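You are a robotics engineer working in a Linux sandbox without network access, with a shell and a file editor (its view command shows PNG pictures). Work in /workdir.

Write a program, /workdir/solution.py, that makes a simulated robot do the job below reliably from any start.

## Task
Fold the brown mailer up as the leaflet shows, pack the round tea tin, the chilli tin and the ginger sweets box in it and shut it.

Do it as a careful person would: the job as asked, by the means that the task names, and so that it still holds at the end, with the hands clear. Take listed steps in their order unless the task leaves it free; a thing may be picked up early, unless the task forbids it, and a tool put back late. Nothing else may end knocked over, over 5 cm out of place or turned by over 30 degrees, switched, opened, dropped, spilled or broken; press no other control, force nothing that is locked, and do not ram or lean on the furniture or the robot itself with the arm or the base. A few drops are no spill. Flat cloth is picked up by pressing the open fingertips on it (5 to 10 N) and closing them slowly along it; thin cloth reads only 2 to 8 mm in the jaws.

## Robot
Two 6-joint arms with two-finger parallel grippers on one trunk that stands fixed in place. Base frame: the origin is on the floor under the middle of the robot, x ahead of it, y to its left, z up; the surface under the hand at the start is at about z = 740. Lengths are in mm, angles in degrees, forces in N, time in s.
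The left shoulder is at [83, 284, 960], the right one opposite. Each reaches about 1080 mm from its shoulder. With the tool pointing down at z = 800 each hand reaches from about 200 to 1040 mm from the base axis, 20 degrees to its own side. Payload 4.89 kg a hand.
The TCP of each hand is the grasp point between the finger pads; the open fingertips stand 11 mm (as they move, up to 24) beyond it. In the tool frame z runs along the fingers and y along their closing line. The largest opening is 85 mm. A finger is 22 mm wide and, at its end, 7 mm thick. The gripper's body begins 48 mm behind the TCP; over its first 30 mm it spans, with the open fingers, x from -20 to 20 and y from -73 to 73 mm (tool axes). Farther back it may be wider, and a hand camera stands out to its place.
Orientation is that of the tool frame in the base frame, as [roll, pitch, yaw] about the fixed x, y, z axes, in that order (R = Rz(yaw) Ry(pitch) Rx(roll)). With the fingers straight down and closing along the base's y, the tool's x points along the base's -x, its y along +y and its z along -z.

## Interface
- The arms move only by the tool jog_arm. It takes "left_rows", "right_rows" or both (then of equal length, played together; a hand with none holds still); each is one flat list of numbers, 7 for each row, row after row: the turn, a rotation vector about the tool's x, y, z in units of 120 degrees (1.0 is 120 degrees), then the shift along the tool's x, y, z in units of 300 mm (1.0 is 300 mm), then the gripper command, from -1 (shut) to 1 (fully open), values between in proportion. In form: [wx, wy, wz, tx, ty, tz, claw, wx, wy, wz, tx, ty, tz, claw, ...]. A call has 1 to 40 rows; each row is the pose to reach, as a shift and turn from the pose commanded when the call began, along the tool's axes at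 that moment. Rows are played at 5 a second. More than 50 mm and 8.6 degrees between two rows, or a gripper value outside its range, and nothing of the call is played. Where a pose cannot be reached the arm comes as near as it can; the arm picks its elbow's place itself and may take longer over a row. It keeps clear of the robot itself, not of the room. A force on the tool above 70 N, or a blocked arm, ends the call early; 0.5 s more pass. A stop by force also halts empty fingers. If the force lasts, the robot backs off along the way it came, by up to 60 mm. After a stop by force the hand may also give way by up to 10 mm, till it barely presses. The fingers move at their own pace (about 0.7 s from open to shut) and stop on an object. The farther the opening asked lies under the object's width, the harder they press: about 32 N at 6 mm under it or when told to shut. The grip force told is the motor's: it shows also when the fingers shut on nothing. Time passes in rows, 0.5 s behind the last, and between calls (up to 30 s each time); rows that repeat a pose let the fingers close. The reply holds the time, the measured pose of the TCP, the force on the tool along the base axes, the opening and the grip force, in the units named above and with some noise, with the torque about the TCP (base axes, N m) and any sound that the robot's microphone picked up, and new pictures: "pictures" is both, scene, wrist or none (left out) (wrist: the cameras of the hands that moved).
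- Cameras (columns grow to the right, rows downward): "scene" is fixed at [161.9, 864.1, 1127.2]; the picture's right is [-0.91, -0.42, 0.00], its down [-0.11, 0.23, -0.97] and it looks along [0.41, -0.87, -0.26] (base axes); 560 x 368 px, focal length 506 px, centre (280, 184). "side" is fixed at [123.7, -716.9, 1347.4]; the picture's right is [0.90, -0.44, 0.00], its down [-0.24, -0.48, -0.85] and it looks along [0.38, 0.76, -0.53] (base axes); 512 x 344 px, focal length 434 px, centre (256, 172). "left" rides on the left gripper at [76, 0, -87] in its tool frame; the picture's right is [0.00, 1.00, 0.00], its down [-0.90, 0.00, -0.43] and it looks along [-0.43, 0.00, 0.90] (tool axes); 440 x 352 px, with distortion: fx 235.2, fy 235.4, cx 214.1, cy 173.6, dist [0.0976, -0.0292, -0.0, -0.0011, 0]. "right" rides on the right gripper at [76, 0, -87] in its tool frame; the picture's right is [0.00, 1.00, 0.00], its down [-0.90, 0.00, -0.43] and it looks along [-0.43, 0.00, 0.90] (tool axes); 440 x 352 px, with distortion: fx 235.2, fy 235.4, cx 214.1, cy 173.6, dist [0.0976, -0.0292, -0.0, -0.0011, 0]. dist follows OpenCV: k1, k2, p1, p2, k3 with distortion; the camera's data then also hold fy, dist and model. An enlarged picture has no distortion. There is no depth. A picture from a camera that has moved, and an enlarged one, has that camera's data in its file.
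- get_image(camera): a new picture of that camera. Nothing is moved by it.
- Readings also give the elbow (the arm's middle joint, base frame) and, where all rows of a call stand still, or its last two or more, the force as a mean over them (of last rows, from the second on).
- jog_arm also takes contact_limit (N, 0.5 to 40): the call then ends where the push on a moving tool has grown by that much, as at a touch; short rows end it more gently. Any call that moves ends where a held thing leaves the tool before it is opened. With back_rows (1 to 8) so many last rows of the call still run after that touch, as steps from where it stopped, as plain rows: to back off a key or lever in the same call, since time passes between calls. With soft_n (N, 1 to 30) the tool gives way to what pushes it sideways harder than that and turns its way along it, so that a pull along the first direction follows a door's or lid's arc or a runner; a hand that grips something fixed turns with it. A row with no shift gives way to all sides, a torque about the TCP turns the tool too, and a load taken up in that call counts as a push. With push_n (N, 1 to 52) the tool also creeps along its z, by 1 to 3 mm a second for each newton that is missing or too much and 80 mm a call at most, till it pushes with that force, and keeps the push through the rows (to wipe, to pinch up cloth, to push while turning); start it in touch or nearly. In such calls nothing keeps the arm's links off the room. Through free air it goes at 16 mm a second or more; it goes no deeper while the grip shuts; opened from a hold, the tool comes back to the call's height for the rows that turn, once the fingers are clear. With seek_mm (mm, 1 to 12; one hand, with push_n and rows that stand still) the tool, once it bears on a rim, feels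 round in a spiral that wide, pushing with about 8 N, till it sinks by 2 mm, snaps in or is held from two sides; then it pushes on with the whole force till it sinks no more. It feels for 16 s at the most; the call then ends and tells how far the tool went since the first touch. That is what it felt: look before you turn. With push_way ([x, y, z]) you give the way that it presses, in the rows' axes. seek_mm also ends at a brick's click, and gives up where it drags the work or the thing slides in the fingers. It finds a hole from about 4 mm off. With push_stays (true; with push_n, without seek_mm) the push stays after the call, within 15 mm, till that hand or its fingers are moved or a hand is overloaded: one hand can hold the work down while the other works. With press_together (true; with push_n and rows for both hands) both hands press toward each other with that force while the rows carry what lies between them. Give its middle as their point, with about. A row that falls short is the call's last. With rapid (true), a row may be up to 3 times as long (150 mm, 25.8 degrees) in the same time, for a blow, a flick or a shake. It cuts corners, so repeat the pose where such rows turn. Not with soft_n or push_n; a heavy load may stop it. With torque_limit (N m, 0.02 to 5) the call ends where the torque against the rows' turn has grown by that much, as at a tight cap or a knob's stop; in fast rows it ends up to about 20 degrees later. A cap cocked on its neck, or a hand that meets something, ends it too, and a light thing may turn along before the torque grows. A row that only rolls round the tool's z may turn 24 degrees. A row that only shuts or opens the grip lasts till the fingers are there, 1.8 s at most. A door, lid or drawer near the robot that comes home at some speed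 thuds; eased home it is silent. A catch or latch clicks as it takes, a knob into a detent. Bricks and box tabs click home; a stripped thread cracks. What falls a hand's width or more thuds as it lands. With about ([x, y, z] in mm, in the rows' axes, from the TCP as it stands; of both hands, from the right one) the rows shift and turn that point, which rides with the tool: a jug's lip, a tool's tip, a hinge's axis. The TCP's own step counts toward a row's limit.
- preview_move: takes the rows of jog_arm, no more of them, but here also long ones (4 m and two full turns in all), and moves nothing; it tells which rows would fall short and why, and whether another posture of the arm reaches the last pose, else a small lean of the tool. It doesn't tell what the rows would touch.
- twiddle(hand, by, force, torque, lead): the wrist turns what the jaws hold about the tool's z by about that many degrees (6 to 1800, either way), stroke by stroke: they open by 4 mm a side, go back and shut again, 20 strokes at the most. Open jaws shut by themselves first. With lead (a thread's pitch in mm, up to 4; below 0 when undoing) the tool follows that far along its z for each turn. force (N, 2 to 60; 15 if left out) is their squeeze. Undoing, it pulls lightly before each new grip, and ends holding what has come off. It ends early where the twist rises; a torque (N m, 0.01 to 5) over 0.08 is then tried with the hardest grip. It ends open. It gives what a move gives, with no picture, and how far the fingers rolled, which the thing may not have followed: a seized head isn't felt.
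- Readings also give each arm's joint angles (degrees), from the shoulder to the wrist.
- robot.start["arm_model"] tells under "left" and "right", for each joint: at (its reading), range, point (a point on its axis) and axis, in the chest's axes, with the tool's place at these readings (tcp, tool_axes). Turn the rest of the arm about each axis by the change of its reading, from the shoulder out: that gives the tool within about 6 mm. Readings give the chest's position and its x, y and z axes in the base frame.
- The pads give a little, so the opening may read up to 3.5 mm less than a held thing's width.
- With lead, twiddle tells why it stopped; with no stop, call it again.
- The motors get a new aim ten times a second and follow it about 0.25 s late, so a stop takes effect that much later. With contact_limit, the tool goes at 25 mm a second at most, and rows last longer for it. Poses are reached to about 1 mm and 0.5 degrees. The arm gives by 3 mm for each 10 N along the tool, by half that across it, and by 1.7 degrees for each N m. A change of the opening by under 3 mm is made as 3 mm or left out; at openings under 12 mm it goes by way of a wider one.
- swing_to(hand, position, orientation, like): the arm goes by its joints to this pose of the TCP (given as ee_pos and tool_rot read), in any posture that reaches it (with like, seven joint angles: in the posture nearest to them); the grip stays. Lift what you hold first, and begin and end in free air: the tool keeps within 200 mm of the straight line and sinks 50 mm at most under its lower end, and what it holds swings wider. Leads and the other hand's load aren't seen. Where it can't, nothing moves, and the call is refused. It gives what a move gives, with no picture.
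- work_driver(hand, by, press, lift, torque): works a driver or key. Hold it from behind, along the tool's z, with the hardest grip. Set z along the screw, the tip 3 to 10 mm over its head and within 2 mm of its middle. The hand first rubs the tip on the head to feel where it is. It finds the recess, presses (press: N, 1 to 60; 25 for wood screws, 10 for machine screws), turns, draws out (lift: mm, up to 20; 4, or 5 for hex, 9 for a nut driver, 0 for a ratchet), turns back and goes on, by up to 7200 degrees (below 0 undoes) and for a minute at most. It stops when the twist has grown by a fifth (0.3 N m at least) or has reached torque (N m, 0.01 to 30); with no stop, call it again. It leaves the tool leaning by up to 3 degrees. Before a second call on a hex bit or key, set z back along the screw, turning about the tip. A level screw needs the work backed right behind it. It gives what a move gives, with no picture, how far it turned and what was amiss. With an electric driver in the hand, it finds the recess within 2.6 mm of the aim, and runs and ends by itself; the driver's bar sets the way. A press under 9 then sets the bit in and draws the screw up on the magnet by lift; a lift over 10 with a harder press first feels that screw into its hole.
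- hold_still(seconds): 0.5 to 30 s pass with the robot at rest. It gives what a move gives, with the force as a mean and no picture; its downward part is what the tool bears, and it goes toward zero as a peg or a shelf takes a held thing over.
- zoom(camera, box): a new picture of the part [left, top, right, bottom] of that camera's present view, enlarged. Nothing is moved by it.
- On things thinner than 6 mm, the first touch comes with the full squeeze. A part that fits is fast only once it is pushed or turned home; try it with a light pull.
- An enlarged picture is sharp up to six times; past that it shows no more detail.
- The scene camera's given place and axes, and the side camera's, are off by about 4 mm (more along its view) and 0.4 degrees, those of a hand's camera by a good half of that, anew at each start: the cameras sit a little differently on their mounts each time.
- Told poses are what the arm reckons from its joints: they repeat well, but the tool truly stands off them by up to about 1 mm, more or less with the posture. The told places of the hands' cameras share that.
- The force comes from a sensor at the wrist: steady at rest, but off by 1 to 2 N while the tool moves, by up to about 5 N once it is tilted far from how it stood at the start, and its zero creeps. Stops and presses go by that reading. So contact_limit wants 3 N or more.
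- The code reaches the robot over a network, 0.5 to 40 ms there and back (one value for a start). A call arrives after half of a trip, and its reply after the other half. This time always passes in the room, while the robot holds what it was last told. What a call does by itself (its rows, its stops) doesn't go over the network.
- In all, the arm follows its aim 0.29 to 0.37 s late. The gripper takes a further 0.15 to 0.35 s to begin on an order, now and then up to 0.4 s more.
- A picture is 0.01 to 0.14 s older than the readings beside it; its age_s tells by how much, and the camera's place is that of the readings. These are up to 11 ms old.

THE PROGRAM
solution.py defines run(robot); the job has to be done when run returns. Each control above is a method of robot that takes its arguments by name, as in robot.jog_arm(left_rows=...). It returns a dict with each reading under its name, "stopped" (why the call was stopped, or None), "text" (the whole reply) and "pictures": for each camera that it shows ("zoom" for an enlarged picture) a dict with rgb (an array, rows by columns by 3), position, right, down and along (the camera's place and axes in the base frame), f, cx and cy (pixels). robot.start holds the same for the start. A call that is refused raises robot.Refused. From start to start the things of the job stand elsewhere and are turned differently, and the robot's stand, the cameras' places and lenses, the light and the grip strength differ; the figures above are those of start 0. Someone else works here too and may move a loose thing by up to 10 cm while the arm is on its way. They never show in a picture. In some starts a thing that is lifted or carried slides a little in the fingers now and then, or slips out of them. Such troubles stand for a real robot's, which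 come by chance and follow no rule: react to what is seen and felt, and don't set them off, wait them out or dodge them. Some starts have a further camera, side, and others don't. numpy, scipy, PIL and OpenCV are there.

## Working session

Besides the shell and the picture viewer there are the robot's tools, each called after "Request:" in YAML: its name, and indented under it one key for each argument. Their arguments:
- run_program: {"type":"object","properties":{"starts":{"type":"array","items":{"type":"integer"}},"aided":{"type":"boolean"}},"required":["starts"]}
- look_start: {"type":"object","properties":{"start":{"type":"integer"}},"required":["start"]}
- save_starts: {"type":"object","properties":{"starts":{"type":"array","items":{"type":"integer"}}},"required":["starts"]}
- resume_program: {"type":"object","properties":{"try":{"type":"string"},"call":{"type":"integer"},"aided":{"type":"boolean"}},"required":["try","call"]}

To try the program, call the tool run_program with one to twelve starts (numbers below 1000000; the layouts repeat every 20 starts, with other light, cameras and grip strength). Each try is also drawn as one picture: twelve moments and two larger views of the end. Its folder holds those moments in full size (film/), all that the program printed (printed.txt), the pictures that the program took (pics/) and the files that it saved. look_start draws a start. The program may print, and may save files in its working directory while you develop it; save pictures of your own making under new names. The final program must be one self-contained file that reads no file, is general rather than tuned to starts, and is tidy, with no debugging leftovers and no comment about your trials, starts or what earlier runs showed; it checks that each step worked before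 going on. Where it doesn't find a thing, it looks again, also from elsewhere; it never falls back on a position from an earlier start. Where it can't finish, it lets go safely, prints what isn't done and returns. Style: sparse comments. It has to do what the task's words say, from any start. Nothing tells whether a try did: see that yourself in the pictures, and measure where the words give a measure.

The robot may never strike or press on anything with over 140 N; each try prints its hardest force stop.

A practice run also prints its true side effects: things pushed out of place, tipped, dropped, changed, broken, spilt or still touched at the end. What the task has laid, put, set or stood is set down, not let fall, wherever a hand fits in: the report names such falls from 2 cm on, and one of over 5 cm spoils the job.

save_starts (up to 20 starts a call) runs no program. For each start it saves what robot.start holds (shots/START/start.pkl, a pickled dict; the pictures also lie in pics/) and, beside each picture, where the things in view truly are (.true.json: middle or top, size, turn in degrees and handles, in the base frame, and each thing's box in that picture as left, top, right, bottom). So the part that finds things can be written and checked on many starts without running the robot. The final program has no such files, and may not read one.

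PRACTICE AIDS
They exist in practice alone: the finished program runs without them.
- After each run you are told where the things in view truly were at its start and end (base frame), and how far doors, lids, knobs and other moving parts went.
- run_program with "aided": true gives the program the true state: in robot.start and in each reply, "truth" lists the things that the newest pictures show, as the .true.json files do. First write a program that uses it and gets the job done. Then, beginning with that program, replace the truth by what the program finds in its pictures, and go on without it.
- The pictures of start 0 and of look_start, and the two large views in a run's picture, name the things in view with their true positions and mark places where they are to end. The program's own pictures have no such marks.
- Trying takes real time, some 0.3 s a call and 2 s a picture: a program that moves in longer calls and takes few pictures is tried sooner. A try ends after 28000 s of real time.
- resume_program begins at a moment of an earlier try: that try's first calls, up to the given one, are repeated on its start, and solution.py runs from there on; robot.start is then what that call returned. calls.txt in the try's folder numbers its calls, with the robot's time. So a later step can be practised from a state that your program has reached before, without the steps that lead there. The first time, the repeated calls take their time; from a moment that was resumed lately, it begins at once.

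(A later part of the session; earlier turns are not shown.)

```bash
cd /workdir && cat steps.py && echo ------------- && cat exp.py && cat solution.py
```

```text
HAND = {1: 'right', -1: 'left'}
OUT = {1: 0, -1: 180}
def up(q, z): return q + A(0, 0, z)
def home(s): return at((s * 230, -10, 190), tool(OUT[s], OUT[s], 15), 0)
def wall_grip(a, f, w=0, pre=0, yh=56):
    d = a + f
    return at((35, yh - (108 - pre) * cosd(a) - 34 * cosd(d), 1.5 + (108 - pre) * sind(a) + 34 * sind(d)), tool(0, 90, d - 90), w)
def back_wall(b, top=136, hold=0):
    b.stage('pin')
    H = lambda z: at((15, 95, z), tool(225, 135, 44), 0, y=6.5)
    F = lambda y, z, w=50: at((35, y, z), tool(0, 270, 6), w, y=w / 2)
    b.go(left=[H(90), H(14)], right=[F(-120, 120), F(-120, 12)])
    b.go(left=H(-8), right=F(-120, 2), v=5)
    z0 = 2.6 - feel(b, 'right', F(-120, 2), A(0, 0, -1), k=3.3)
    y0 = -118 + feel(b, 'right', F(-118, z0), A(0, 1, 0), k=2.5) + 166.7
    def arc(a, out=0):
        r = 166.7 - np.interp(a, [0, 8, 25, 50, 80], [2, 3, 4, 6, 13]) + out
        return F(y0 - r * cosd(a), z0 + r * sind(a))
    b.stage('lift')
    b.go(right=[arc(a) for a in np.arange(0, 76, 3)], v=15); b.show('up')
    b.go(right=[arc(a, np.interp(a, [25, 35, 70], [25, 8, 0])) for a in np.arange(69, 20, -6)])
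    b.snap('scene', 'rest', (0, 0, 80), 400)
    b.stage('regrasp')
    b.go(right=[F(y0 - 166.7 * cosd(a), 166.7 * sind(a) - np.interp(a, [26, 45], [10, 24]), np.interp(a, [45, 70], [50, 25])) for a in np.arange(26, 73, 4)])
    b.go(right=[wall_grip(70, 20, 20)] + [wall_grip(70, 20)] * 4); b.show('grasp')
    b.go(right=[wall_grip(76, 16, pre=1.5), wall_grip(82, 12, pre=3), wall_grip(88, 9, pre=4.5), wall_grip(92, 8, pre=4.5)]); b.show('92')
    b.stage('unpin')
    b.go(left=[H(20), H(40) + A(-40, 30, 0), H(150) + A(-160, 30, 0), up(home(-1), 30)]); b.show('unpinned')
    b.stage('over')
    K = lambda a: wall_grip(a, np.interp(a, [92, 130], [8, -8]), pre=np.interp(a, [92, 140], [4.5, 3]))
    b.go(right=[K(a) for a in np.arange(96, top, 5)] + [K(top)] * 3); b.show('a %d' % top, 'r')
    b.snap('scene', 'over', (0, 0, 80), 400)
    if hold: b.wait(hold); b.show('held', 'r')
    b.go(right=[wall_grip(a, np.interp(a, [110, 130], [3, -8]), pre=np.interp(a, [90, 110, 140], [-4, 0, 3])) for a in np.arange(top - 6, 74, -6)]); b.show('back', 'r')
    b.stage('lay')
    b.go(right=[wall_grip(a, np.interp(a, [0, 70], [90, 5]), pre=np.interp(a, [0, 20, 55, 70], [0, 1, 1, -2])) for a in np.arange(70, -1, -5)]); b.show('flat', 'r')
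    b.go(right=[wall_grip(0, 90, yh=54)] * 2); b.show('flat', 'r')
    b.snap('scene', 'flat', (0, 0, 80), 400)
def press(b, s, p, lean=30, w=0, z=-5):
    H = lambda z: at((p[0], p[1], z), tool(OUT[s], OUT[s], lean), w, x=11)
    b.go(**{HAND[s]: [H(110), H(14)]}); b.go(**{HAND[s]: H(z)}, v=5)
def unpress(b, s):
    q = b.now(HAND[s]); w = q.w + 8 if q.w else 0; b.go(**{HAND[s]: [up(q, 20).open(w), up(q, 115).open(w)]})
TIP = np.array([(i * x, j * y, z) for x, y, z in ((11, 6.5, 0), (7, 13, -6.5)) for i in (1, -1) for j in (1, -1)])
def poke(c, n, R):
    """Shut fingers whose foremost corner along n lies in the plane through c, their lowest corner at c's height."""
    k = TIP @ R.T
    return at(A(*c) - n * (k @ n).max() - A(0, 0, k[:, 2].min()), R)
def ear_pose(s, t, e):
    r = np.interp(e, [30, 60], [38, 33])
    d, n = A(s * cosd(e), -t * sind(e), 0), A(-s * sind(e), -t * cosd(e), 0)
    R = rx(np.interp(e, [10, 100], [0, 19])) @ ry(s * np.interp(e, [50, 150], [45, 14])) if t > 0 else rx(np.interp(e, [0, 40, 90, 140], [12, 10, 0, -5])) @ ry(s * np.interp(e, [0, 30, 80], [8, 14, 22]))
    return poke(A(s * 85, t * 55, 7 + 4 * max(0, sind(e))) + r * d - 1.5 * n, n, R @ tool(270))
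def ears(b, s, top=155, hold=15):
    h = HAND[s]
    for t in (1, -1):
        b.stage('ear%+d%+d' % (s, t))
        q = ear_pose(s, t, -20) + A(0, t * 22, 0); away = [q + A(s * 60, -90, 90), q + A(s * 60, 0, 60)] if t > 0 else [up(q, 75)]
        b.go(**{h: away + [q]})
        b.go(**{h: [ear_pose(s, t, e) for e in np.arange(-15, top, 10)] + [ear_pose(s, t, top)] * 2}); b.show('ear'); b.wait(hold)
        q = ear_pose(s, t, 70)
        b.go(**{h: [ear_pose(s, t, e) for e in np.arange(top - 12, 70, -12)] + [q, q + A(s * 50, 0, 75)]})
        b.snap('scene', 'earrel', (s * 60, 0, 30), 300)
def u2(a): return A(cosd(a), sind(a))
def chain(al, be, r):
    return A(88, 1.5) + 59.3 * u2(al) + 6.7 * u2((al + be) / 2) + r * u2(be) + 1.5 * u2(be - 90)
def lift_side(b, s, top=80, load=5):
    h = HAND[s]; b.stage('side%+d' % s)
    F = lambda x, z: at((s * x, 0, z), tool(270, OUT[s], 8), 40, y=-s * 20)
    b.go(**{h: [F(221, 90), F(221, 10)]})
    z0 = 2.6 - feel(b, h, F(221, 2), A(0, 0, -1), k=3.3)
    b.go(**{h: [F(217, z0)] * 3}); f0 = b.force(h)
    x0 = 217 - feel(b, h, F(217, z0), A(-s, 0, 0), k=2.8) - 63.7
    def arc(a, pre):
        return F(*(A(x0, z0) + 6.7 * u2(max(a / 2, a - 11)) + (57 - pre) * u2(a)))
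    pre, last = 2., 0
    for a in (8, 20, 36):
        b.go(**{h: [arc(x, pre) for x in np.linspace(last, a, 5)] + [arc(a, pre)] * 2}, v=10); last = a
        f = b.force(h) - f0; push = A(s * f[0], f[2]) @ u2(a)
        if not MOCK: print('  a', a, 'pre %.1f push %.1f perp %.1f' % (pre, push, A(s * f[0], f[2]) @ u2(a - 90))); pre += np.clip((load - push) / 3.5, -1, 1)
    b.go(**{h: [arc(x, pre + np.interp(x, [45, 80], [0, 3.5])) for x in np.arange(40, top + .1, 5)]}, v=10); b.show('lifted')
    b.snap('scene', 'lift', (s * 140, 0, 30), 200)
    b.go(**{h: [arc(a, -np.interp(a, [30, 45, top], [20, 6, -5])) for a in np.arange(top - 10, 25, -10)]})
    b.snap('scene', 'srest', (s * 100, 0, 50), 350)
def roll_pose(s, al, be, r, lean=42, w=None):
    """The inner finger on the inner wall; without w, the outer finger on the upright outer wall."""
    c = chain(al, be, r); n = u2(be + 90); p = c
    for _ in range(4):
        if w is None or al == 90:
            o = A(89, min(50, p[1])); d = p - o; lean, ww = np.degrees(np.arctan2(d[1], -d[0])), np.hypot(*d)
        else: ww = np.clip((p[1] - 16) / sind(lean), 0, w)
        y, z = u2(180 - lean), u2(90 - lean)
        k = np.array([0 * y, 6.5 * y, 13 * y + 6.5 * z])
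        p = c - k[np.argmax(k @ n)] if be > 180 - lean - 1e-9 else c - n * (k @ n).max() - 3 * y
    return at((s * p[0], -4, p[1]), tool(270, OUT[s], lean), ww, y=s * ww / 2)
def roll(b, s):
    h = HAND[s]; b.stage('roll%+d' % s)
    R1 = lambda a: roll_pose(s, a, a + np.interp(a, [0, 40, 88], [54, 54, 60]), np.interp(a, [0, 25, 60, 88], [15, 15, 25, 32]), w=48)
    R2 = lambda be: roll_pose(s, 90, be, np.interp(be, [150, 190, 220, 245, 262], [33, 40, 44, 41, 35]))
    q = R1(0) + A(s * 62, 0, 0)
    b.go(**{h: [up(b.now(h), 10) + A(s * 30, 0, 0), up(q, 30), q, q + A(-s * 30, 0, 0), q + A(-s * 50, 0, 0)]})
    b.go(**{h: [R1(a) for a in np.arange(0, 89, 4)] + [R2(150)] * 2}); b.show('al 88')
    b.go(**{h: [R2(x) for x in np.arange(154, 263, 4)] + [R2(262)] * 2}, om=4); b.show('be 262')
    b.snap('scene', 'be262', (s * 70, 0, 50), 300)
    G = lambda x, z, w=12.5: at((s * x, -4, z), tool(270), w)
    b.go(**{h: [G(83.5, 27)] * 4}); b.show('loose'); f0 = b.force(h); x = 85
    for i in range(6):
        x += 1.5; b.go(**{h: [G(x, 27)] * 3}); f = s * (f0 - b.force(h))[0]; b.show('x %.1f' % x); b.snap('scene', 'x', (s * 70, 0, 50), 300)
        if f > 8: break
    for z in (23, 19, 15, 11):
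        b.go(**{h: [G(x, z)] * 3}, v=3); b.show('z %.1f' % z); b.snap('scene', 'z', (s * 70, 0, 50), 300)
    b.go(**{h: [G(84.6, 11)] * 3}, v=3); b.show('in'); b.snap('scene', 'in', (s * 70, 0, 50), 300)
    b.go(**{h: [G(84.6, 14, 30)] * 4 + [G(84.6, 75, 30)]})
    b.snap('scene', 'let', (s * 70, 0, 50), 300)
def seat(b, s):
    h = HAND[s]; b.stage('seat%+d' % s)
    S = lambda z: at((s * 84.6, -4, z), tool(270), 0)
    b.go(**{h: [S(75)] * 4 + [S(66)]}); b.go(**{h: [S(54)] * 3}, v=4); b.show('seated')
    b.snap('scene', 'seat', (s * 70, 0, 50), 300)
def carry(b, c, yaw):
    b.stage('carry'); q = b.now('right'); b.setframe(c, yaw)
    b.go(right=[up(q, 1), q, q], v=15, om=4)
def wall_push(t, a, r, tilt):
    """Shut fingers against the outside of the back (t = 1) or front (t = -1) wall, folded by a."""
    R = tool(0, 90 * t, tilt); n = A(0, -t * sind(a), cosd(a)); k = TIP @ R.T
    return at(A(-30, t * (54 + r * cosd(a)), 1.5 + r * sind(a)) - n * (1.5 + (k @ n).max()), R)
def overfold(b, top=150, hold=30):
    b.stage('backpush')
    press(b, -1, (-172, 0), 25, 72, z=-10)
    b.go(right=[wall_grip(0, 90, 30, yh=54)] * 3 + [wall_grip(0, 90, 30, yh=54) + A(0, -15, 70)])
    b.snap('scene', 'letgo', (0, 0, 80), 400)
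    B = lambda a, r=50: wall_push(1, a, r, np.interp(a, [95, 140], [38, 8]))
    b.go(right=[at((0, -20, 260), tool(0)), at((-30, 200, 250), tool(0)), wall_push(1, 48, 205, 10), wall_push(1, 62, 200, 20), wall_push(1, 76, 200, 30), B(90, 200), B(92, 125), B(95)])
    b.snap('scene', 'behind', (0, 0, 80), 400)
    b.go(right=[B(a) for a in np.arange(100, top, 8)] + [B(top)] * 2); b.show('top')
    b.wait(hold); b.show('held'); b.snap('scene', 'bover', (0, 0, 60), 400)
    b.go(right=[B(a) for a in np.arange(top - 8, 90, -8)] + [B(85) + A(0, 15, 0), B(85, 150) + A(0, 25, 0), at((-30, 120, 260), tool(0))])
    b.stage('frontpush')
    F = lambda a, r=50: wall_push(-1, a, r, 5)
    b.go(right=[at((-30, -40, 260), tool(0)), at((-30, -125, 100), tool(0)), at((-30, -125, 18), tool(0))] + [F(a) + A(0, -6, -10) for a in (45, 55)] + [F(a) for a in np.arange(70, top + 1, 8)] + [F(top + 2)] * 2); b.show('top')
    b.wait(hold); b.show('held'); b.snap('scene', 'fover', (0, 0, 60), 400)
    b.go(right=[F(a) for a in np.arange(top - 8, 68, -8)] + [up(F(70), 50)])
    unpress(b, -1)
    b.snap('scene', 'walls', (0, 0, 60), 400)
def grip_front(b):
    G = lambda w, z=0, y=0: wall_grip(0, 90, w, yh=54) + A(0, y, z)
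    b.go(right=[G(56, 65, -10)] * 2 + [G(56, 4, -10), G(44, 3, -6), G(30, 2, -3), G(16, 1)] + [G(0)] * 5); b.show('grip', 'r')
def drop_front(b):
    G = lambda w, z=0: wall_grip(0, 90, w, yh=54) + A(0, 0, z)
    b.go(right=[G(30)] * 4 + [G(30, 65), home(1)])
def feel(b, h, q, way, step=2., tries=8, k=3.0):
    """Step from q along way until something resists; returns how far off it lay and leaves the hand there."""
    b.go(**{h: [q] * 3}, v=8); f0 = b.force(h)
    if MOCK: return 3.
    for i in range(1, tries + 1):
        b.go(**{h: [q + way * step * i] * 3}); f = (f0 - b.force(h)) @ way
        if f > 2.5:
            d = (b.real(h).p - q.p) @ way; print('   feel: cmd %.1f f %.1f -> %.1f, real %.1f' % (step * i, f, step * i - f / k, d))
            return step * i - f / k
def square(b, s):
    h = HAND[s]; b.stage('square')
    B = lambda y: poke((s * 70, y, 30), A(0, -1, 0), rx(-22) @ ry(s * 45) @ tool(270))
    F = lambda y: poke((s * 65, -y, 40), A(0, 1, 0), ry(s * 8) @ tool(270))
    q = B(82)
    b.go(**{h: [q + A(s * 110, -60, 80), q + A(s * 110, 0, 50), q + A(s * 40, 0, 8), q] + [B(y) for y in (72, 64, 59, 56, 54.5, 54.5, 54.5, 60, 72)]}); b.show('back')
    p = F(105)
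    b.go(**{h: [q, q + A(s * 40, 0, 8), q + A(s * 110, 0, 50), p + A(s * 70, 0, 60), p + A(0, 0, 40), p] + [F(y) for y in (80, 70, 62, 57, 54.5, 54.5, 54.5, 60, 75)] + [up(F(80), 50)]}); b.show('front')
    b.snap('scene', 'sq', (s * 60, 0, 30), 300)
-------------
def walls_up(b):
    overfold(b); b.mark('walls')
    grip_front(b); carry(b, (475, -140), -90); drop_front(b); b.mark('carried')
    relocate(b)
def sides(b):
    b.stage('hold'); press(b, 1, (50, -9), 22, z=-8); b.go(left=home(-1)); ears(b, -1); b.go(left=home(-1)); b.mark('lears')
    b.stage('hold'); press(b, -1, (-50, -9), 22, z=-8); unpress(b, 1); b.go(right=home(1)); ears(b, 1); b.mark('rears')
    square(b, 1); b.mark('sq'); lift_side(b, 1); roll(b, 1); seat(b, 1); b.mark('right')
    unpress(b, -1); b.go(left=home(-1)); lift_side(b, -1); roll(b, -1); seat(b, -1); unpress(b, -1); unpress(b, 1); b.go(left=home(-1), right=home(1)); b.mark('left')
    relocate(b)
def whole(b):
    b.go(left=home(-1), right=home(1))
    back_wall(b); b.mark('back'); walls_up(b); sides(b)
def run(robot):
    b = setup(robot, 18); b.load('037_start18', 'right'); b.n = 122; b.sync('left'); b.cmd['left'].w = 40
    relocate(b); roll(b, -1); seat(b, -1)
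def run(robot):
    g = {}
    for f in ('lib.py', 'steps.py', 'exp.py'):
        src = open('/workdir/' + f).read()
        open(f, 'w').write(src)
        exec(compile(src, f, 'exec'), g)
    g['run'](robot)
```

```bash
cd /workdir && cat M L && ls runs | tail -12 && ls v && cat model.py && cat mock.py && cat lay.py
```

```text
#!/bin/bash
# M cols scale [patterns]
d=$(ls -d /workdir/runs/* | tail -1); c=$1; s=$2; shift; shift
if [ $# = 0 ]; then f=$(ls $d/s/*); else f=""; for p in "$@"; do f="$f $(ls $d/s/*$p*)"; done; fi
python3 /workdir/mont.py /workdir/v/m.png $c $s $f
#!/bin/bash
d=$(ls -d /workdir/runs/* | tail -1); echo $d; cat $d/log.txt
027_start18
028_start18
029_start18
030_start18
031_start18
032_start18
033_start18
034_start18
035_start18
036_start18
037_start18
038_start18
m.png
m2.png
scene_a.png
scene_b.png
import numpy as np, pickle, cv2
from scipy.spatial.transform import Rotation as Rot
from kin import *
from lay import truth, frame
def _m(p, s): return [(s * x, y) for x, y in p]
def rect(x0, x1, y0, y1): return [(x0, y0), (x1, y0), (x1, y1), (x0, y1)]
EAR = [(85, 57), (134.7, 57), (134.7, 94.7), (110, 108.7), (85, 110.7)]
PAN = {'base': (None, None, None, rect(-88, 88, -54, 54)),
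       'front': ('base', (0, -54), (-1, 0), rect(-85, 85, -112.7, -54)), 'back': ('base', (0, 54), (1, 0), rect(-85, 85, 54, 113)),
       'lid': ('back', (0, 113), (1, 0), rect(-77, 77, 113, 217.3)), 'flap': ('lid', (0, 217.3), (1, 0), [(-72.3, 217.3), (72.3, 217.3), (72.3, 255), (60, 270), (-60, 270), (-72.3, 255)])}
for n, s in (('R', 1), ('L', -1)):
    PAN[n + 'fe'] = ('front', (s * 85, 0), (0, -s), [(s * x, -y) for x, y in EAR]); PAN[n + 'be'] = ('back', (s * 85, 0), (0, -s), _m(EAR, s))
    PAN[n + 'wing'] = ('lid', (s * 77, 0), (0, -s), _m([(77, 116), (105, 130), (126.7, 160), (126.7, 193.5), (77, 210.5)], s))
    PAN[n + 'out'] = ('base', (s * 88, 0), (0, -s), _m(rect(88, 147.3, -55.3, 55.3), s)); PAN[n + 'top'] = (n + 'out', (s * 147.3, 0), (0, -s), _m(rect(147.3, 154, -52, 52), s))
    PAN[n + 'in'] = (n + 'top', (s * 154, 0), (0, -s), _m([(154, -51), (212, -48.3), (212, 48.3), (154, 51)], s))
def poses(a):
    T = {'base': (np.eye(3), np.zeros(3))}
    for k, (par, p, ax, _) in PAN.items():
        if par is None: continue
        R = Rot.from_rotvec(np.array([*ax, 0.]) * np.radians(a.get(k, 0))).as_matrix(); p = np.array([*p, 1.5]); R0, t0 = T[par]
        T[k] = (R0 @ R, t0 + R0 @ (p - R @ p))
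    return T
def polyd(U, poly):
    a = np.array(poly, float); b = np.roll(a, -1, 0); v = b - a; d = U[:, None] - a
    k = np.clip((d * v).sum(-1) / (v * v).sum(-1), 0, 1); dist = np.linalg.norm(d - k[..., None] * v, axis=-1).min(1)
    cr = v[:, 0] * d[..., 1] - v[:, 1] * d[..., 0]
    return np.where((cr >= 0).all(1) | (cr <= 0).all(1), 0, dist)
def clear(q, a, skip=(), lim=12):
    X = q.p + cloud(int(round(q.w / 2) * 2)) @ q.R.T; o = {'table': X[:, 2].min()}
    for k, (R, t) in poses(a).items():
        if k in skip: continue
        U = (X - t) @ R; m = np.abs(U[:, 2] - 1.5) < lim + 2
        if m.any(): o[k] = np.hypot(polyd(U[m, :2], PAN[k][3]), U[m, 2] - 1.5).min() - 1.5
    return {k: round(float(v), 1) for k, v in o.items() if v < lim}
def draw(items, out='/workdir/v/m.png', k=1.3):
    rows = []
    for qs, a in items:
        views = []
        for ax in (((1, 0, 0), (0, 0, 1)), ((0, 1, 0), (0, 0, 1)), ((1, 0, 0), (0, 1, 0))):
            im = np.full((int(300 * k), int(450 * k), 3), 255, np.uint8); B = np.array(ax, float); o = (225, 280 if ax[1][2] else 150)
            px = lambda X: ((X @ B.T * (1, -1) + o) * k).astype(np.int32)
            for q in qs:
                for p in px(q.p + cloud(int(round(q.w / 2) * 2)) @ q.R.T): cv2.circle(im, tuple(p), 1, (120, 120, 120))
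            for n, (R, t) in poses(a).items(): cv2.polylines(im, [px(np.c_[PAN[n][3], np.full(len(PAN[n][3]), 1.5)] @ R.T + t)], True, (0, 80, 200), 1)
            views.append(im)
        rows.append(np.hstack(views))
    cv2.imwrite(out, np.vstack(rows))
class Mock:
    class Refused(Exception): pass
    def __init__(s, start, leaf=None, every=2):
        s.start = d = pickle.load(open('/workdir/shots/%d/start.pkl' % start, 'rb')); s.arm = {h: Arm(d, h) for h in ('left', 'right')}
        s.q = {h: a.q0.copy() for h, a in s.arm.items()}; s.w = {h: 85 for h in s.q}; s.tag = ''; s.worst = {}; s.t = 0; s.every = every
        s.cmd = {h: (np.array(d[h + '_ee_pos']), Rot.from_euler('xyz', d[h + '_tool_rot'], degrees=True).as_matrix()) for h in s.q}
        s.leaf = leaf; s.g = {h: geom(s.arm[h], s.q[h], 85) for h in s.q}
    def note(s, k, v, what=''):
        w = s.worst.setdefault(s.tag, {})
        if k not in w or v < w[k][0]: w[k] = (v, what)
    def reply(s):
        r = dict(stopped=None, text='', time=s.t)
        for h, (p, R) in s.cmd.items():
            r.update({h + '_ee_pos': p, h + '_tool_rot': Rot.from_matrix(R).as_euler('xyz', degrees=True), h + '_opening': max(s.w[h], 3), h + '_force': [0, 0, 0], h + '_moment': [0, 0, 0], h + '_finger_force': 30, h + '_joint angles': list(np.insert(s.q[h], 2, 0))})
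        return r
    def hold_still(s, seconds): s.t += seconds; return s.reply()
    def jog_arm(s, left_rows=None, right_rows=None, **kw):
        rows = {h: np.reshape(r, (-1, 7)) for h, r in (('left', left_rows), ('right', right_rows)) if r is not None}; c0 = dict(s.cmd); n = len(next(iter(rows.values())))
        for i in range(n):
            for h, r in rows.items():
                p, R = c0[h]; s.cmd[h] = (p + R @ r[i, 3:6] * 300, R @ Rot.from_rotvec(r[i, :3] * 120, degrees=True).as_matrix()); s.w[h] = (r[i, 6] + 1) * 42.5
            if i % s.every and i < n - 1: continue
            for h in rows:
                q0 = s.q[h]; s.q[h], e = s.arm[h].ik(*s.cmd[h], q0); q = s.q[h]; s.g[h] = g = geom(s.arm[h], q, s.w[h]); rng = s.arm[h].rng
                s.note('ik', -e, h[0]); m = np.minimum(q - rng[:, 0], rng[:, 1] - q); s.note('lim', m.min(), h[0] + str(m.argmin()))
                s.note('elb', q[2], h[0]); s.note('w2', min(abs(q[4]), 180 - abs(q[4])), h[0])
                d = selfdist(g); s.note('self', d[0], h[0] + ':' + d[1] + '/' + d[2])
                caps = np.vstack([np.c_[np.linspace(c[0], c[1], 5), np.full(5, c[2])] for k, c in g[0].items() if k in ('w1', 'w2', 'w2b', 'fore')] + [np.c_[g[1][::3], np.zeros(len(g[1][::3]))]])
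                s.note('trunk', (np.hypot(caps[:, 0], caps[:, 1]) - caps[:, 3]).min(), h[0]); s.note('table', (caps[:, 2] - caps[:, 3])[:20].min() - 740, h[0])
                if s.leaf is not None:
                    u, z = caps[:, 0] - s.leaf, caps[:, 2] - 740; t = np.clip(u * .454 + z * .891, 0, 297)
                    s.note('leaf', (np.hypot(u - t * .454, z - t * .891) * np.where((u * .891 - z * .454 > 0) & (t < 297), -1, 1) - caps[:, 3]).min(), h[0])
            d = pairdist(s.g['left'], s.g['right']); s.note('pair', d[0], d[1] + '/' + d[2])
        s.t += n * .2 + .5
        return s.reply()
    def report(s, all=False):
        LIM = dict(ik=-1, lim=8, elb=25, w2=20, self=50, trunk=170, table=30, leaf=25, pair=45)
        for tag, w in s.worst.items():
            o = ['%s %.0f %s' % (k, *v) for k, v in w.items() if v[0] < LIM[k] or all and k in ('pair', 'trunk', 'leaf')]
            if o: print('   %-10s' % tag, ' | '.join(o))
import sys
MOCK=True
exec(open('lib.py').read()); exec(open('steps.py').read()); exec(open('exp.py').read())
from model import *
for arg in sys.argv[1:]:
    x,y,yaw,gap=map(float,arg.split(',')); m=Mock(18,leaf=x+gap); b=Bot(m); b.setframe((x,y),yaw)
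    b.stage('home'); b.go(left=home(-1),right=home(1)); m.worst={}
    whole(b); print(arg,'t=%.0f'%m.t); m.report()
import json,glob,pickle,numpy as np,cv2
def truth(s):
    T={}
    for f in glob.glob(f'/workdir/shots/{s}/pics/*.true.json'):
        for t in json.load(open(f))['things']: T[t['name']]=t
    return T
def frame(T):
    c=np.array(T['brown mailer']['centre']); y=T['brown mailer']['yaw']
    return c, y+180*round((-90-y)/180)
HALF=[(0,-112.7),(85,-112.7),(85,-110.7),(110,-108.7),(134.7,-94.7),(134.7,-57),(88,-57),(88,-55.3),(147.3,-55.3),(154,-51),(211,-48.3),(211,-38),(213.7,-38),(213.7,-19),(211,-19),(211,19),(213.7,19),(213.7,38),(211,38),(211,48.3),(154,51),(147.3,55.3),(88,55.3),(88,57),(134.7,57),(134.7,94.7),(110,108.7),(85,110.7),(77,116),(126.7,160),(126.7,193.5),(77,210.5),(72.3,217.3),(72.3,255),(60,270),(0,270)]
OUT=np.array(HALF+[(-x,y) for x,y in HALF[::-1]])
if __name__=='__main__':
    k=0.38; W,H=int(1150*k),int(950*k); im=np.full((H*5,W*4,3),255,np.uint8)
    for s in range(20):
        T=truth(s); c,yaw=frame(T); o=np.array([(s%4)*W,(s//4)*H])
        px=lambda p:(o+np.stack([(400-np.asarray(p)[...,1])*k,(950-np.asarray(p)[...,0])*k],-1)).astype(np.int32)
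        R=lambda a:np.array([[np.cos(np.radians(a)),-np.sin(np.radians(a))],[np.sin(np.radians(a)),np.cos(np.radians(a))]])
        cv2.rectangle(im,tuple(o),tuple(o+(W,H)),(200,200,200))
        cv2.polylines(im,[px(c[:2]+OUT@R(yaw).T)],True,(0,80,160))
        for n,t in T.items():
            if n.startswith('brown') or 'size' not in t or 'centre' not in t: continue
            b=np.array([(-1,-1),(1,-1),(1,1),(-1,1)])*np.array(t['size'][:2])/2
            cv2.polylines(im,[px(np.array(t['centre'][:2])+b@R(t['yaw']).T)],True,{'round tea tin':(255,0,0),'chilli tin':(0,0,255),'ginger sweets box':(0,200,200)}.get(n,(0,0,0)))
        cv2.circle(im,tuple(px((60,-420))),int(60*k),(90,90,90)); cv2.circle(im,tuple(px((0,0))),int(100*k),(90,90,90))
        cv2.putText(im,'%d (%.0f,%.0f) %.0f'%(s,c[0],c[1],yaw),tuple(o+(4,14)),0,.45,(0,0,0))
    cv2.imwrite('v/m.png',im)
```

View /workdir/start0/pics/000_scene.png

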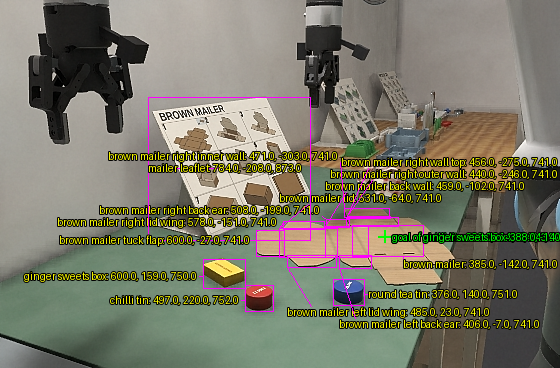

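```bash
cd /workdir && for r in 034 035 037 038; do echo "== $r"; cat runs/${r}_start18/log.txt | cut -c1-260; done
```

```text
== 034
-- side+1 t=229
   feel: cmd 4.0 f 5.1 -> 2.5, real 1.6
   feel: cmd 8.0 f 5.8 -> 5.7, real 6.6
  a 0 pre 2.2 push 6.3 perp -0.1
  a 8 pre 2.0 push 5.5 perp 0.7
  a 16 pre 2.0 push 5.5 perp 0.7
  a 26 pre 2.0 push 6.1 perp 1.2
   <86 lift> box [1.0 1.0 1.0] yaw 0 tilt 0, back 86, front 88, Lback ear 84, Lfront ear 44, Ltop 1, Rback ear 83, Rfront ear 77, Rinner 11, Router 2, Rtop 11
  a 40 pre 1.8 push 4.6 perp 1.9
   <88 lift> box [1.0 1.0 1.0] yaw 0 tilt 0, back 86, front 88, Lback ear 84, Lfront ear 44, Ltop 1, Rback ear 83, Rfront ear 77, Rinner 16, Router 1, Rtop 22
[89] lifted | l [-39.3 -7.3 6.6] e[0.4 1.6 10.4] F[-2.1 -2.1 25.6] w0 | r [139.4 -0.1 59.8] e[0.1 -0.1 -0.1] F[1.7 -0.2 1.5] w41
   <90 lift> box [1.0 1.0 1.0] yaw 0 tilt 0, back 86, front 88, Lback ear 84, Lfront ear 44, Rback ear 83, Rfront ear 77, Rinner 15, Router 7, Rtop 58
   <92 srest> box [1.0 1.0 1.0] yaw 0 tilt 0, back 86, front 88, Lback ear 84, Lfront ear 44, Ltop 1, Rinner 5, Rtop 27
MARK rlift 92
-- roll+1 t=256
[94] al 40 | l [-39.2 -7.2 6.6] e[0.5 1.7 10.4] F[-2.0 -2.1 25.6] w0 | r [164.8 -3.9 55.6] e[-0.4 0.0 0.5] F[3.0 1.5 2.3] w48
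   <95 al40> box [1.0 2.0 1.0] yaw 0 tilt 0, back 86, front 87, Lback ear 84, Lfront ear 44, Ltop 1, Rback ear 83, Rfront ear 78, Rinner 12, Router 29, Rtop 51
[96] al 88 | l [-39.2 -7.2 6.6] e[0.5 1.7 10.4] F[-1.9 -1.8 24.9] w0 | r [78.2 -3.8 69.3] e[-0.2 0.2 0.4] F[1.9 -0.2 3.3] w48
   <97 al88> box [1.0 2.0 1.0] yaw 0 tilt 0, back 84, front 83, Lback ear 84, Lfront ear 44, Rback ear 89, Rfront ear 89, Rinner 11, Router 86, Rtop 48
[98] be 180 | l [-39.2 -7.2 6.6] e[0.5 1.7 10.4] F[-2.0 -1.9 25.4] w0 | r [67.6 -3.6 59.1] e[-0.3 0.3 0.2] F[2.1 0.1 2.3] w48
   <99 be180> box [1.0 2.0 1.0] yaw 0 tilt 0, back 84, front 83, Lback ear 84, Lfront ear 44, Rback ear 90, Rfront ear 90, Rinner 14, Router 90, Rtop 69
[100] be 210 | l [-39.2 -7.1 6.6] e[0.5 1.8 10.4] F[-1.8 -1.8 25.3] w0 | r [68.1 -3.5 47.1] e[0.3 0.6 1.7] F[3.5 -0.7 5.1] w44
   <101 be210> box [1.0 2.0 1.0] yaw 0 tilt 0, back 84, front 84, Lback ear 84, Lfront ear 44, Rback ear 92, Rfront ear 92, Rinner 24, Router 90, Rtop 88
[102] be 240 | l [-39.5 -7.1 6.6] e[0.2 1.7 10.4] F[-2.8 -1.6 25.0] w0 | r [74.4 -3.4 27.1] e[0.4 0.6 1.0] F[2.3 0.3 2.0] w31
   <103 be240> box [-0.0 2.0 1.0] yaw 0 tilt 0, back 84, front 84, Lback ear 84, Lfront ear 44, Rback ear 90, Rfront ear 90, Rinner 57, Router 90, Rtop 90
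[104] be 255 | l [-39.5 -7.1 6.6] e[0.2 1.7 10.4] F[-2.8 -1.3 25.1] w0 | r [79.2 -3.3 22.8] e[0.2 0.7 2.3] F[0.9 -0.5 7.0] w22
   <105 be255> box [-0.0 2.0 1.0] yaw 0 tilt 0, back 84, front 84, Lback ear 84, Lfront ear 44, Rback ear 90, Rfront ear 90, Rinner 71, Router 90, Rtop 91
[106] be 262 | l [-39.5 -7.1 6.6] e[0.2 1.7 10.4] F[-2.9 -1.3 24.8] w0 | r [80.4 -3.4 23.2] e[-0.9 0.6 4.1] F[1.5 0.9 10.4] w20
   <107 be262> box [-0.0 2.0 1.0] yaw 0 tilt 0, back 84, front 84, Lback ear 84, Lfront ear 44, Rback ear 89, Rfront ear 89, Rinner 79, Router 89, Rtop 86
MARK down+1 107
[108] pinch | l [-39.5 -7.1 6.6] e[0.2 1.7 10.4] F[-2.8 -1.1 25.0] w0 | r [85.1 -3.3 23.1] e[0.4 0.7 5.4] F[3.4 -0.0 15.1] w9
   <109 pinch> box [-0.0 2.0 1.0] yaw 0 tilt 0, back 84, front 84, Lback ear 84, Lfront ear 44, Rback ear 90, Rfront ear 90, Rinner 110, Router 90, Rtop 70
   <111 off> box [-0.0 2.0 1.0] yaw 0 tilt 0, back 84, front 84, Lback ear 84, Lfront ear 44, Rback ear 90, Rfront ear 90, Rinner 104, Router 90, Rtop 75
== 035
[] ['stopped', 'text', 'time', 'chest position', 'chest axes', 'truth', 'pictures']
[108] pinch | l [-39.5 -7.1 6.6] e[0.2 1.7 10.4] F[-3.3 -1.6 25.3] w0 | r [84.9 -3.3 24.2] e[0.3 0.6 2.5] F[3.6 1.6 5.3] w9
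   <109 pinch> box [-0.0 2.0 1.0] yaw 0 tilt 0, back 84, front 84, Lback ear 84, Lfront ear 44, Rback ear 90, Rfront ear 90, Rinner 110, Router 90, Rtop 70
[] ['stopped', 'text', 'time', 'chest position', 'chest axes', 'truth', 'pictures']
   <111 off> box [-0.0 2.0 1.0] yaw 0 tilt 0, back 84, front 84, Lback ear 84, Lfront ear 44, Rback ear 90, Rfront ear 90, Rinner 104, Router 90, Rtop 75
[] ['stopped', 'text', 'time', 'chest position', 'chest axes', 'truth', 'pictures']
[113] z 63 | r [84.1 -3.5 63.4] e[-0.5 0.4 0.4] F[-0.2 -0.4 0.6] w0
   <114 z> box [-0.0 2.0 1.0] yaw 0 tilt 0, back 84, front 84, Lback ear 84, Lfront ear 44, Rback ear 89, Rfront ear 89, Rinner 103, Router 90, Rtop 76
  [115] ['heard: click, click']
['heard: click, click'] ['stopped', 'text', 'time', 'chest position', 'chest axes', 'heard', 'truth', 'pictures']
[115] z 61 | r [84.0 -3.4 62.8] e[-0.6 0.5 1.8] F[-0.0 0.1 3.5] w0
   <116 z> box [-0.0 2.0 1.0] yaw 0 tilt 0, back 88, front 88, Lback ear 84, Lfront ear 44, Rback ear 90, Rfront ear 90, Rinner 98, Router 90, Rtop 81
[] ['stopped', 'text', 'time', 'chest position', 'chest axes', 'truth', 'pictures']
[117] z 59 | r [83.6 -3.4 62.5] e[-1.0 0.5 3.5] F[-0.1 -1.5 10.0] w0
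   <118 z> box [-0.0 2.0 1.0] yaw 0 tilt 0, back 88, front 88, Lback ear 84, Lfront ear 44, Rback ear 90, Rfront ear 90, Rinner 98, Router 90, Rtop 81
[] ['stopped', 'text', 'time', 'chest position', 'chest axes', 'truth', 'pictures']
[119] z 56 | r [83.4 -3.5 62.2] e[-1.2 0.4 6.2] F[-0.6 -2.5 15.0] w0
   <120 z> box [-0.0 2.0 1.0] yaw 0 tilt 0, back 88, front 88, Lback ear 84, Lfront ear 44, Rback ear 90, Rfront ear 90, Rinner 95, Router 90, Rtop 84
[] ['stopped', 'text', 'time', 'chest position', 'chest axes', 'truth', 'pictures']
[121] z 53 | r [83.7 -3.5 61.3] e[-0.9 0.5 8.3] F[-1.6 -6.2 21.5] w0
   <122 z> box [-0.0 2.0 1.0] yaw 0 tilt 0, back 88, front 88, Lback ear 84, Lfront ear 44, Rback ear 90, Rfront ear 90, Rinner 90, Router 90, Rtop 91
   <124 off> box [-0.0 2.0 1.0] yaw 0 tilt 0, back 88, front 88, Lback ear 84, Lfront ear 44, Rback ear 89, Rfront ear 89, Rinner 89, Router 90, Rtop 90
   <129 in> box [-0.0 1.0 1.0] yaw 0 tilt 0, Lback ear 84, Lfront ear 44, Linner 1, Ltop 1, Rback ear 89, Rfront ear 89, Rinner 89, Router 90, Rtop 90
== 037
[41] grip | r [35.5 -52.8 36.2] e[0.5 1.3 0.9] F[-0.5 -1.7 6.0] w3
-- carry t=146
MARK carried 43
   <44 loc> box [2.0 1.0 1.0] yaw 0 tilt 0, back 81, front 88, Lback ear -8, Lfront ear -10, Linner 1, Ltop -1, lid 1
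-- hold t=153
-- ear-1+1 t=160
[49] ear | l [-60.4 29.9 13.3] e[0.3 0.7 -0.5] F[-2.1 -0.2 0.8] w0 | r [40.2 -7.5 6.4] e[0.5 1.4 10.2] F[0.5 -5.2 31.0] w0
   <52 earrel> box [0.0 0.0 1.0] yaw 0 tilt 0, back 79, front 88, Lback ear 91, Linner 1, Ltop -1, Rback ear -8, Rfront ear -10
-- ear-1-1 t=187
[54] ear | l [-60.4 -27.7 11.7] e[0.6 0.9 -0.4] F[-0.8 0.9 -0.4] w0 | r [40.3 -7.2 6.4] e[0.6 1.7 10.2] F[0.5 -3.8 30.5] w0
   <57 earrel> box [0.0 1.0 1.0] yaw 0 tilt 0, back 79, front 84, Lfront ear 91, Linner 1, Ltop -1, Rback ear -8, Rfront ear -10
MARK lears 58
-- hold t=216
-- ear+1+1 t=225
[64] ear | l [-39.0 -7.8 6.8] e[0.7 1.2 10.6] F[-2.5 -4.4 25.3] w0 | r [61.0 29.2 14.7] e[0.4 0.0 0.9] F[1.4 -1.8 0.7] w0
   <67 earrel> box [0.0 1.0 1.0] yaw 0 tilt 0, back 80, front 84, Lback ear 91, Lfront ear 91, Ltop -1, Rback ear 88
-- ear+1-1 t=252
[69] ear | l [-38.6 -7.3 6.8] e[1.1 1.7 10.6] F[-2.0 -2.9 24.8] w0 | r [60.9 -28.1 12.4] e[0.0 0.5 0.3] F[1.7 1.2 2.1] w0
   <72 earrel> box [0.0 2.0 1.0] yaw 0 tilt 0, back 80, front 83, Lback ear 91, Lfront ear 91, Ltop -1, Rfront ear 93
MARK rears 72
-- square t=278
[73] back | l [-38.5 -7.0 6.8] e[1.2 2.0 10.6] F[-1.5 -2.4 24.9] w0 | r [70.7 84.1 38.6] e[0.7 0.2 0.2] F[1.2 1.6 3.7] w0
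[74] front | l [-38.5 -6.8 6.5] e[1.2 2.2 10.3] F[-1.6 -1.8 24.4] w0 | r [65.2 -90.8 91.8] e[0.3 0.1 0.9] F[-0.2 -0.4 0.4] w0
   <75 sq> box [0.0 2.0 1.0] yaw 0 tilt 0, back 86, front 88, Lback ear 91, Lfront ear 91, Linner 1, Ltop -1, lid -1, Rback ear 88, Rfront ear 93
MARK sq 75
-- side+1 t=290
   feel: cmd 4.0 f 6.5 -> 2.0, real 1.8
   feel: cmd 8.0 f 6.1 -> 5.8, real 6.2
  a 8 pre 2.0 push 3.7 perp 0.4
  a 20 pre 2.4 push 5.9 perp 1.3
  a 36 pre 2.1 push 5.4 perp 2.6
[89] lifted | l [-38.6 -6.5 6.5] e[1.1 2.4 10.3] F[-1.6 -1.4 24.4] w0 | r [141.4 0.7 65.1] e[2.1 0.6 4.7] F[4.9 -2.1 12.9] w41
   <90 lift> box [0.0 2.0 1.0] yaw 0 tilt 0, back 86, front 88, Lback ear 91, Lfront ear 91, Rback ear 88, Rfront ear 93, Rinner 21, Rtop 58
   <92 srest> box [0.0 2.0 1.0] yaw 0 tilt 0, back 86, front 88, Lback ear 91, Lfront ear 91, Ltop -1, lid -1, Rinner 6, Rtop 27
-- roll+1 t=314
[94] al 88 | l [-38.5 -6.4 6.5] e[1.2 2.5 10.3] F[-1.5 -1.5 24.7] w0 | r [72.7 -3.6 67.5] e[-0.2 0.4 0.3] F[3.3 2.2 3.4] w47
[95] be 262 | l [-38.6 -6.3 6.5] e[1.1 2.6 10.3] F[-1.3 -0.8 24.1] w0 | r [80.4 -3.1 25.5] e[-1.1 0.9 2.5] F[0.2 -0.8 9.9] w20
[96] pinch | l [-38.6 -6.3 6.5] e[1.1 2.6 10.3] F[-1.6 -0.9 24.3] w0 | r [82.6 -3.0 26.0] e[-1.6 0.9 3.3] F[-2.6 0.9 8.8] w16
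   <97 pinch> box [0.0 2.0 1.0] yaw 0 tilt 0, back 86, front 88, Lback ear 91, Lfront ear 91, Rback ear 89, Rfront ear 89, Rinner 93, Router 89, Rtop 77
   <99 let> box [0.0 2.0 1.0] yaw 0 tilt 0, back 86, front 88, Lback ear 91, Lfront ear 91, Rback ear 90, Rfront ear 90, Rinner 109, Router 90, Rtop 69
-- seat+1 t=334
[101] seated | l [-38.6 -6.3 6.5] e[1.1 2.6 10.3] F[-1.3 -0.8 23.9] w0 | r [76.6 -2.6 62.0] e[-0.7 1.3 7.7] F[-3.7 -5.1 24.0] w0
   <102 seat> box [0.0 2.0 1.0] yaw 0 tilt 0, back 86, front 88, Lback ear 91, Lfront ear 91, Rback ear 90, Rfront ear 90, Rinner 109, Router 90, Rtop 70
MARK right 102
-- side-1 t=342
   feel: cmd 2.0 f 3.3 -> 1.0, real 1.2
   feel: cmd 12.0 f 6.4 -> 9.7, real 10.4
  a 8 pre 2.0 push 5.1 perp 0.8
  a 20 pre 2.0 push 6.5 perp 1.3
  a 36 pre 1.5 push 5.3 perp 2.0
[119] lifted | l [-135.1 0.8 64.0] e[0.3 0.8 2.1] F[-2.6 -1.3 7.0] w40 | r [78.3 -1.9 61.1] e[0.8 1.9 6.9] F[0.8 -0.6 19.9] w0
   <120 lift> box [4.0 3.0 1.0] yaw 0 tilt 0, Lback ear 91, Lfront ear 91, Linner 55, Ltop 29, Rback ear 90, Rfront ear 90, Rinner 109, Router 90, Rtop 70
   <122 srest> box [4.0 3.0 1.0] yaw 0 tilt 0, front 88, Linner 24, Ltop 13, lid -1, Rback ear 90, Rfront ear 90, Rinner 109, Router 90, Rtop 70
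-- roll-1 t=369
[124] al 88 | l [-72.3 -3.3 67.2] e[0.7 0.8 -0.1] F[-2.0 -0.1 -0.4] w47 | r [78.2 -1.7 61.1] e[0.8 2.1 6.9] F[1.2 -0.6 20.4] w0
[125] be 262 | l [-78.9 -3.0 23.8] e[2.6 1.0 0.9] F[5.7 -1.5 4.4] w16 | r [77.7 -1.6 61.1] e[0.3 2.2 6.9] F[-0.2 -0.3 19.9] w0
[126] pinch | l [-82.8 -2.9 24.2] e[1.8 1.0 1.5] F[3.1 0.7 4.6] w9 | r [76.4 -1.6 61.1] e[-0.9 2.2 6.8] F[-2.7 -0.4 19.9] w0
   <127 pinch> box [3.0 3.0 1.0] yaw 0 tilt 0, Lback ear 90, Lfront ear 90, Linner 110, Louter 90, Ltop 70, Rback ear 90, Rfront ear 90, Rinner 108, Router 90, Rtop 70
   <129 let> box [3.0 3.0 2.0] yaw 0 tilt 0, Lback ear 90, Lfront ear 90, Linner 109, Louter 90, Ltop 69, Rback ear 90, Rfront ear 90, Rinner 108, Router 90, Rtop 70
-- seat-1 t=389
[131] seated | l [-75.8 -3.1 61.8] e[1.4 0.8 7.5] F[0.7 -4.6 19.6] w0 | r [76.7 -1.5 60.9] e[-0.7 2.3 6.7] F[-2.6 0.6 19.2] w0
   <132 seat> box [3.0 3.0 1.0] yaw 0 tilt 0, Lback ear 90, Lfront ear 89, Linner 69, Louter 59, Ltop 49, Rback ear 90, Rfront ear 90, Rinner 108, Router 90, Rtop 70
MARK left 135
   <136 loc> box [4.0 3.0 1.0] yaw 0 tilt 0, Lfront ear 89, Linner 63, Louter 51, Ltop 44, Rback ear 90, Rfront ear 90, Rinner 108, Router 90, Rtop 70
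== 038
   <123 loc> box [4.0 3.0 1.0] yaw 0 tilt 0, front 88, Linner 24, Ltop 13, lid -1, Rback ear 90, Rfront ear 90, Rinner 109, Router 90, Rtop 70
-- roll-1 t=369
[125] al 88 | l [-73.3 -4.1 67.5] e[-0.3 -0.1 0.3] F[-2.3 -0.3 -0.7] w47 | r [73.9 -4.6 61.0] e[0.4 2.2 6.8] F[1.2 -0.6 20.3] w0
[126] be 262 | l [-82.6 -3.9 26.7] e[-0.4 0.1 -0.1] F[-1.8 1.3 0.3] w14 | r [74.0 -4.5 61.0] e[0.5 2.3 6.8] F[2.1 -1.0 20.1] w0
   <127 be262> box [0.0 0.0 1.0] yaw 0 tilt 0, Lback ear 91, Lfront ear 91, Linner 111, Louter 90, Ltop 59, Rback ear 90, Rfront ear 90, Rinner 108, Router 90, Rtop 70
[128] loose | l [-84.0 -3.7 26.7] e[-0.4 0.3 -0.3] F[-1.4 0.7 0.3] w12 | r [74.0 -4.5 61.0] e[0.5 2.3 6.8] F[1.9 -0.9 20.1] w0
  [129] ['stopped in row 3 (left hand): the held thing left the tool; the commanded pose is now the measured one']
[130] x 86.5 | l [-86.1 -4.0 26.9] e[0.4 0.0 -0.1] F[2.8 -1.0 -0.1] w12 | r [73.6 -4.6 61.0] e[0.2 2.3 6.8] F[-1.9 2.8 19.5] w0
   <131 x> box [0.0 0.0 2.0] yaw 0 tilt 0, Lback ear 90, Lfront ear 90, Linner 120, Louter 90, Ltop 58, Rback ear 90, Rfront ear 90, Rinner 108, Router 90, Rtop 70
[132] x 88.0 | l [-87.2 -3.9 26.8] e[0.8 0.1 -0.2] F[4.2 -0.2 -0.3] w12 | r [73.7 -4.6 61.0] e[0.3 2.3 6.8] F[-2.1 2.5 20.1] w0
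   <133 x> box [0.0 0.0 2.0] yaw 0 tilt 0, Lback ear 90, Lfront ear 90, Linner 120, Louter 90, Ltop 59, Rback ear 90, Rfront ear 90, Rinner 108, Router 90, Rtop 70
[134] x 89.5 | l [-87.6 -4.4 27.0] e[1.8 -0.4 0.0] F[7.7 0.3 -0.7] w12 | r [73.6 -4.7 61.0] e[0.2 2.2 6.8] F[-2.9 2.5 20.2] w0
   <135 x> box [-1.0 0.0 2.0] yaw 0 tilt 0, Lback ear 90, Lfront ear 90, Linner 120, Louter 90, Ltop 60, Rback ear 90, Rfront ear 90, Rinner 108, Router 90, Rtop 70
[136] z 23.0 | l [-87.4 -4.0 25.6] e[2.0 -0.0 2.6] F[6.1 -1.2 3.9] w12 | r [73.4 -4.7 61.0] e[0.0 2.2 6.8] F[-3.3 2.4 20.0] w0
   <137 z> box [-1.0 0.0 1.0] yaw 0 tilt 0, Lback ear 90, Lfront ear 90, Linner 119, Louter 90, Ltop 60, Rback ear 90, Rfront ear 90, Rinner 108, Router 90, Rtop 70
[138] z 19.0 | l [-87.6 -3.7 21.5] e[1.8 0.3 2.5] F[6.4 -0.1 4.7] w12 | r [73.4 -4.7 61.0] e[0.0 2.2 6.8] F[-2.9 2.9 20.0] w0
   <139 z> box [-1.0 0.0 1.0] yaw 0 tilt 0, Lback ear 90, Lfront ear 90, Linner 119, Louter 90, Ltop 61, Rback ear 90, Rfront ear 90, Rinner 108, Router 90, Rtop 70
[140] z 15.0 | l [-87.9 -3.5 17.1] e[1.5 0.5 2.1] F[6.0 -0.3 4.9] w12 | r [73.3 -4.8 61.0] e[-0.1 2.1 6.8] F[-3.2 2.4 20.1] w0
   <141 z> box [-1.0 0.0 1.0] yaw 0 tilt 0, Lback ear 90, Lfront ear 90, Linner 119, Louter 90, Ltop 61, Rback ear 90, Rfront ear 90, Rinner 108, Router 90, Rtop 70
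[142] z 11.0 | l [-87.8 -3.5 13.6] e[1.6 0.5 2.6] F[6.1 -0.1 5.2] w12 | r [73.3 -4.8 61.0] e[-0.1 2.1 6.8] F[-3.1 2.6 20.3] w0
   <143 z> box [-1.0 0.0 1.0] yaw 0 tilt 0, Lback ear 90, Lfront ear 90, Linner 119, Louter 90, Ltop 61, Rback ear 90, Rfront ear 90, Rinner 108, Router 90, Rtop 70
[144] in | l [-85.0 -3.5 11.2] e[-0.4 0.5 0.2] F[-0.9 1.1 0.7] w12 | r [73.6 -4.8 61.0] e[0.2 2.1 6.8] F[-1.8 2.3 20.5] w0
   <145 in> box [-1.0 0.0 2.0] yaw 0 tilt 0, Lback ear 90, Lfront ear 90, Linner 118, Louter 90, Ltop 58, Rback ear 90, Rfront ear 90, Rinner 108, Router 90, Rtop 70
   <147 let> box [-1.0 0.0 3.0] yaw 0 tilt 1, Lback ear 88, Lfront ear 89, Linner 73, Louter 60, Ltop 34, Rback ear 90, Rfront ear 90, Rinner 108, Router 90, Rtop 70
-- seat-1 t=403
[149] seated | l [-83.9 -3.9 61.7] e[0.6 0.1 7.7] F[-0.2 -4.6 18.0] w0 | r [73.1 -5.0 60.7] e[-0.3 1.9 6.5] F[-3.7 2.4 19.5] w0
   <150 seat> box [-1.0 0.0 1.0] yaw 0 tilt 0, Lback ear 92, Lfront ear 89, Linner 84, Louter 52, Ltop 37, Rback ear 90, Rfront ear 90, Rinner 108, Router 90, Rtop 70
```

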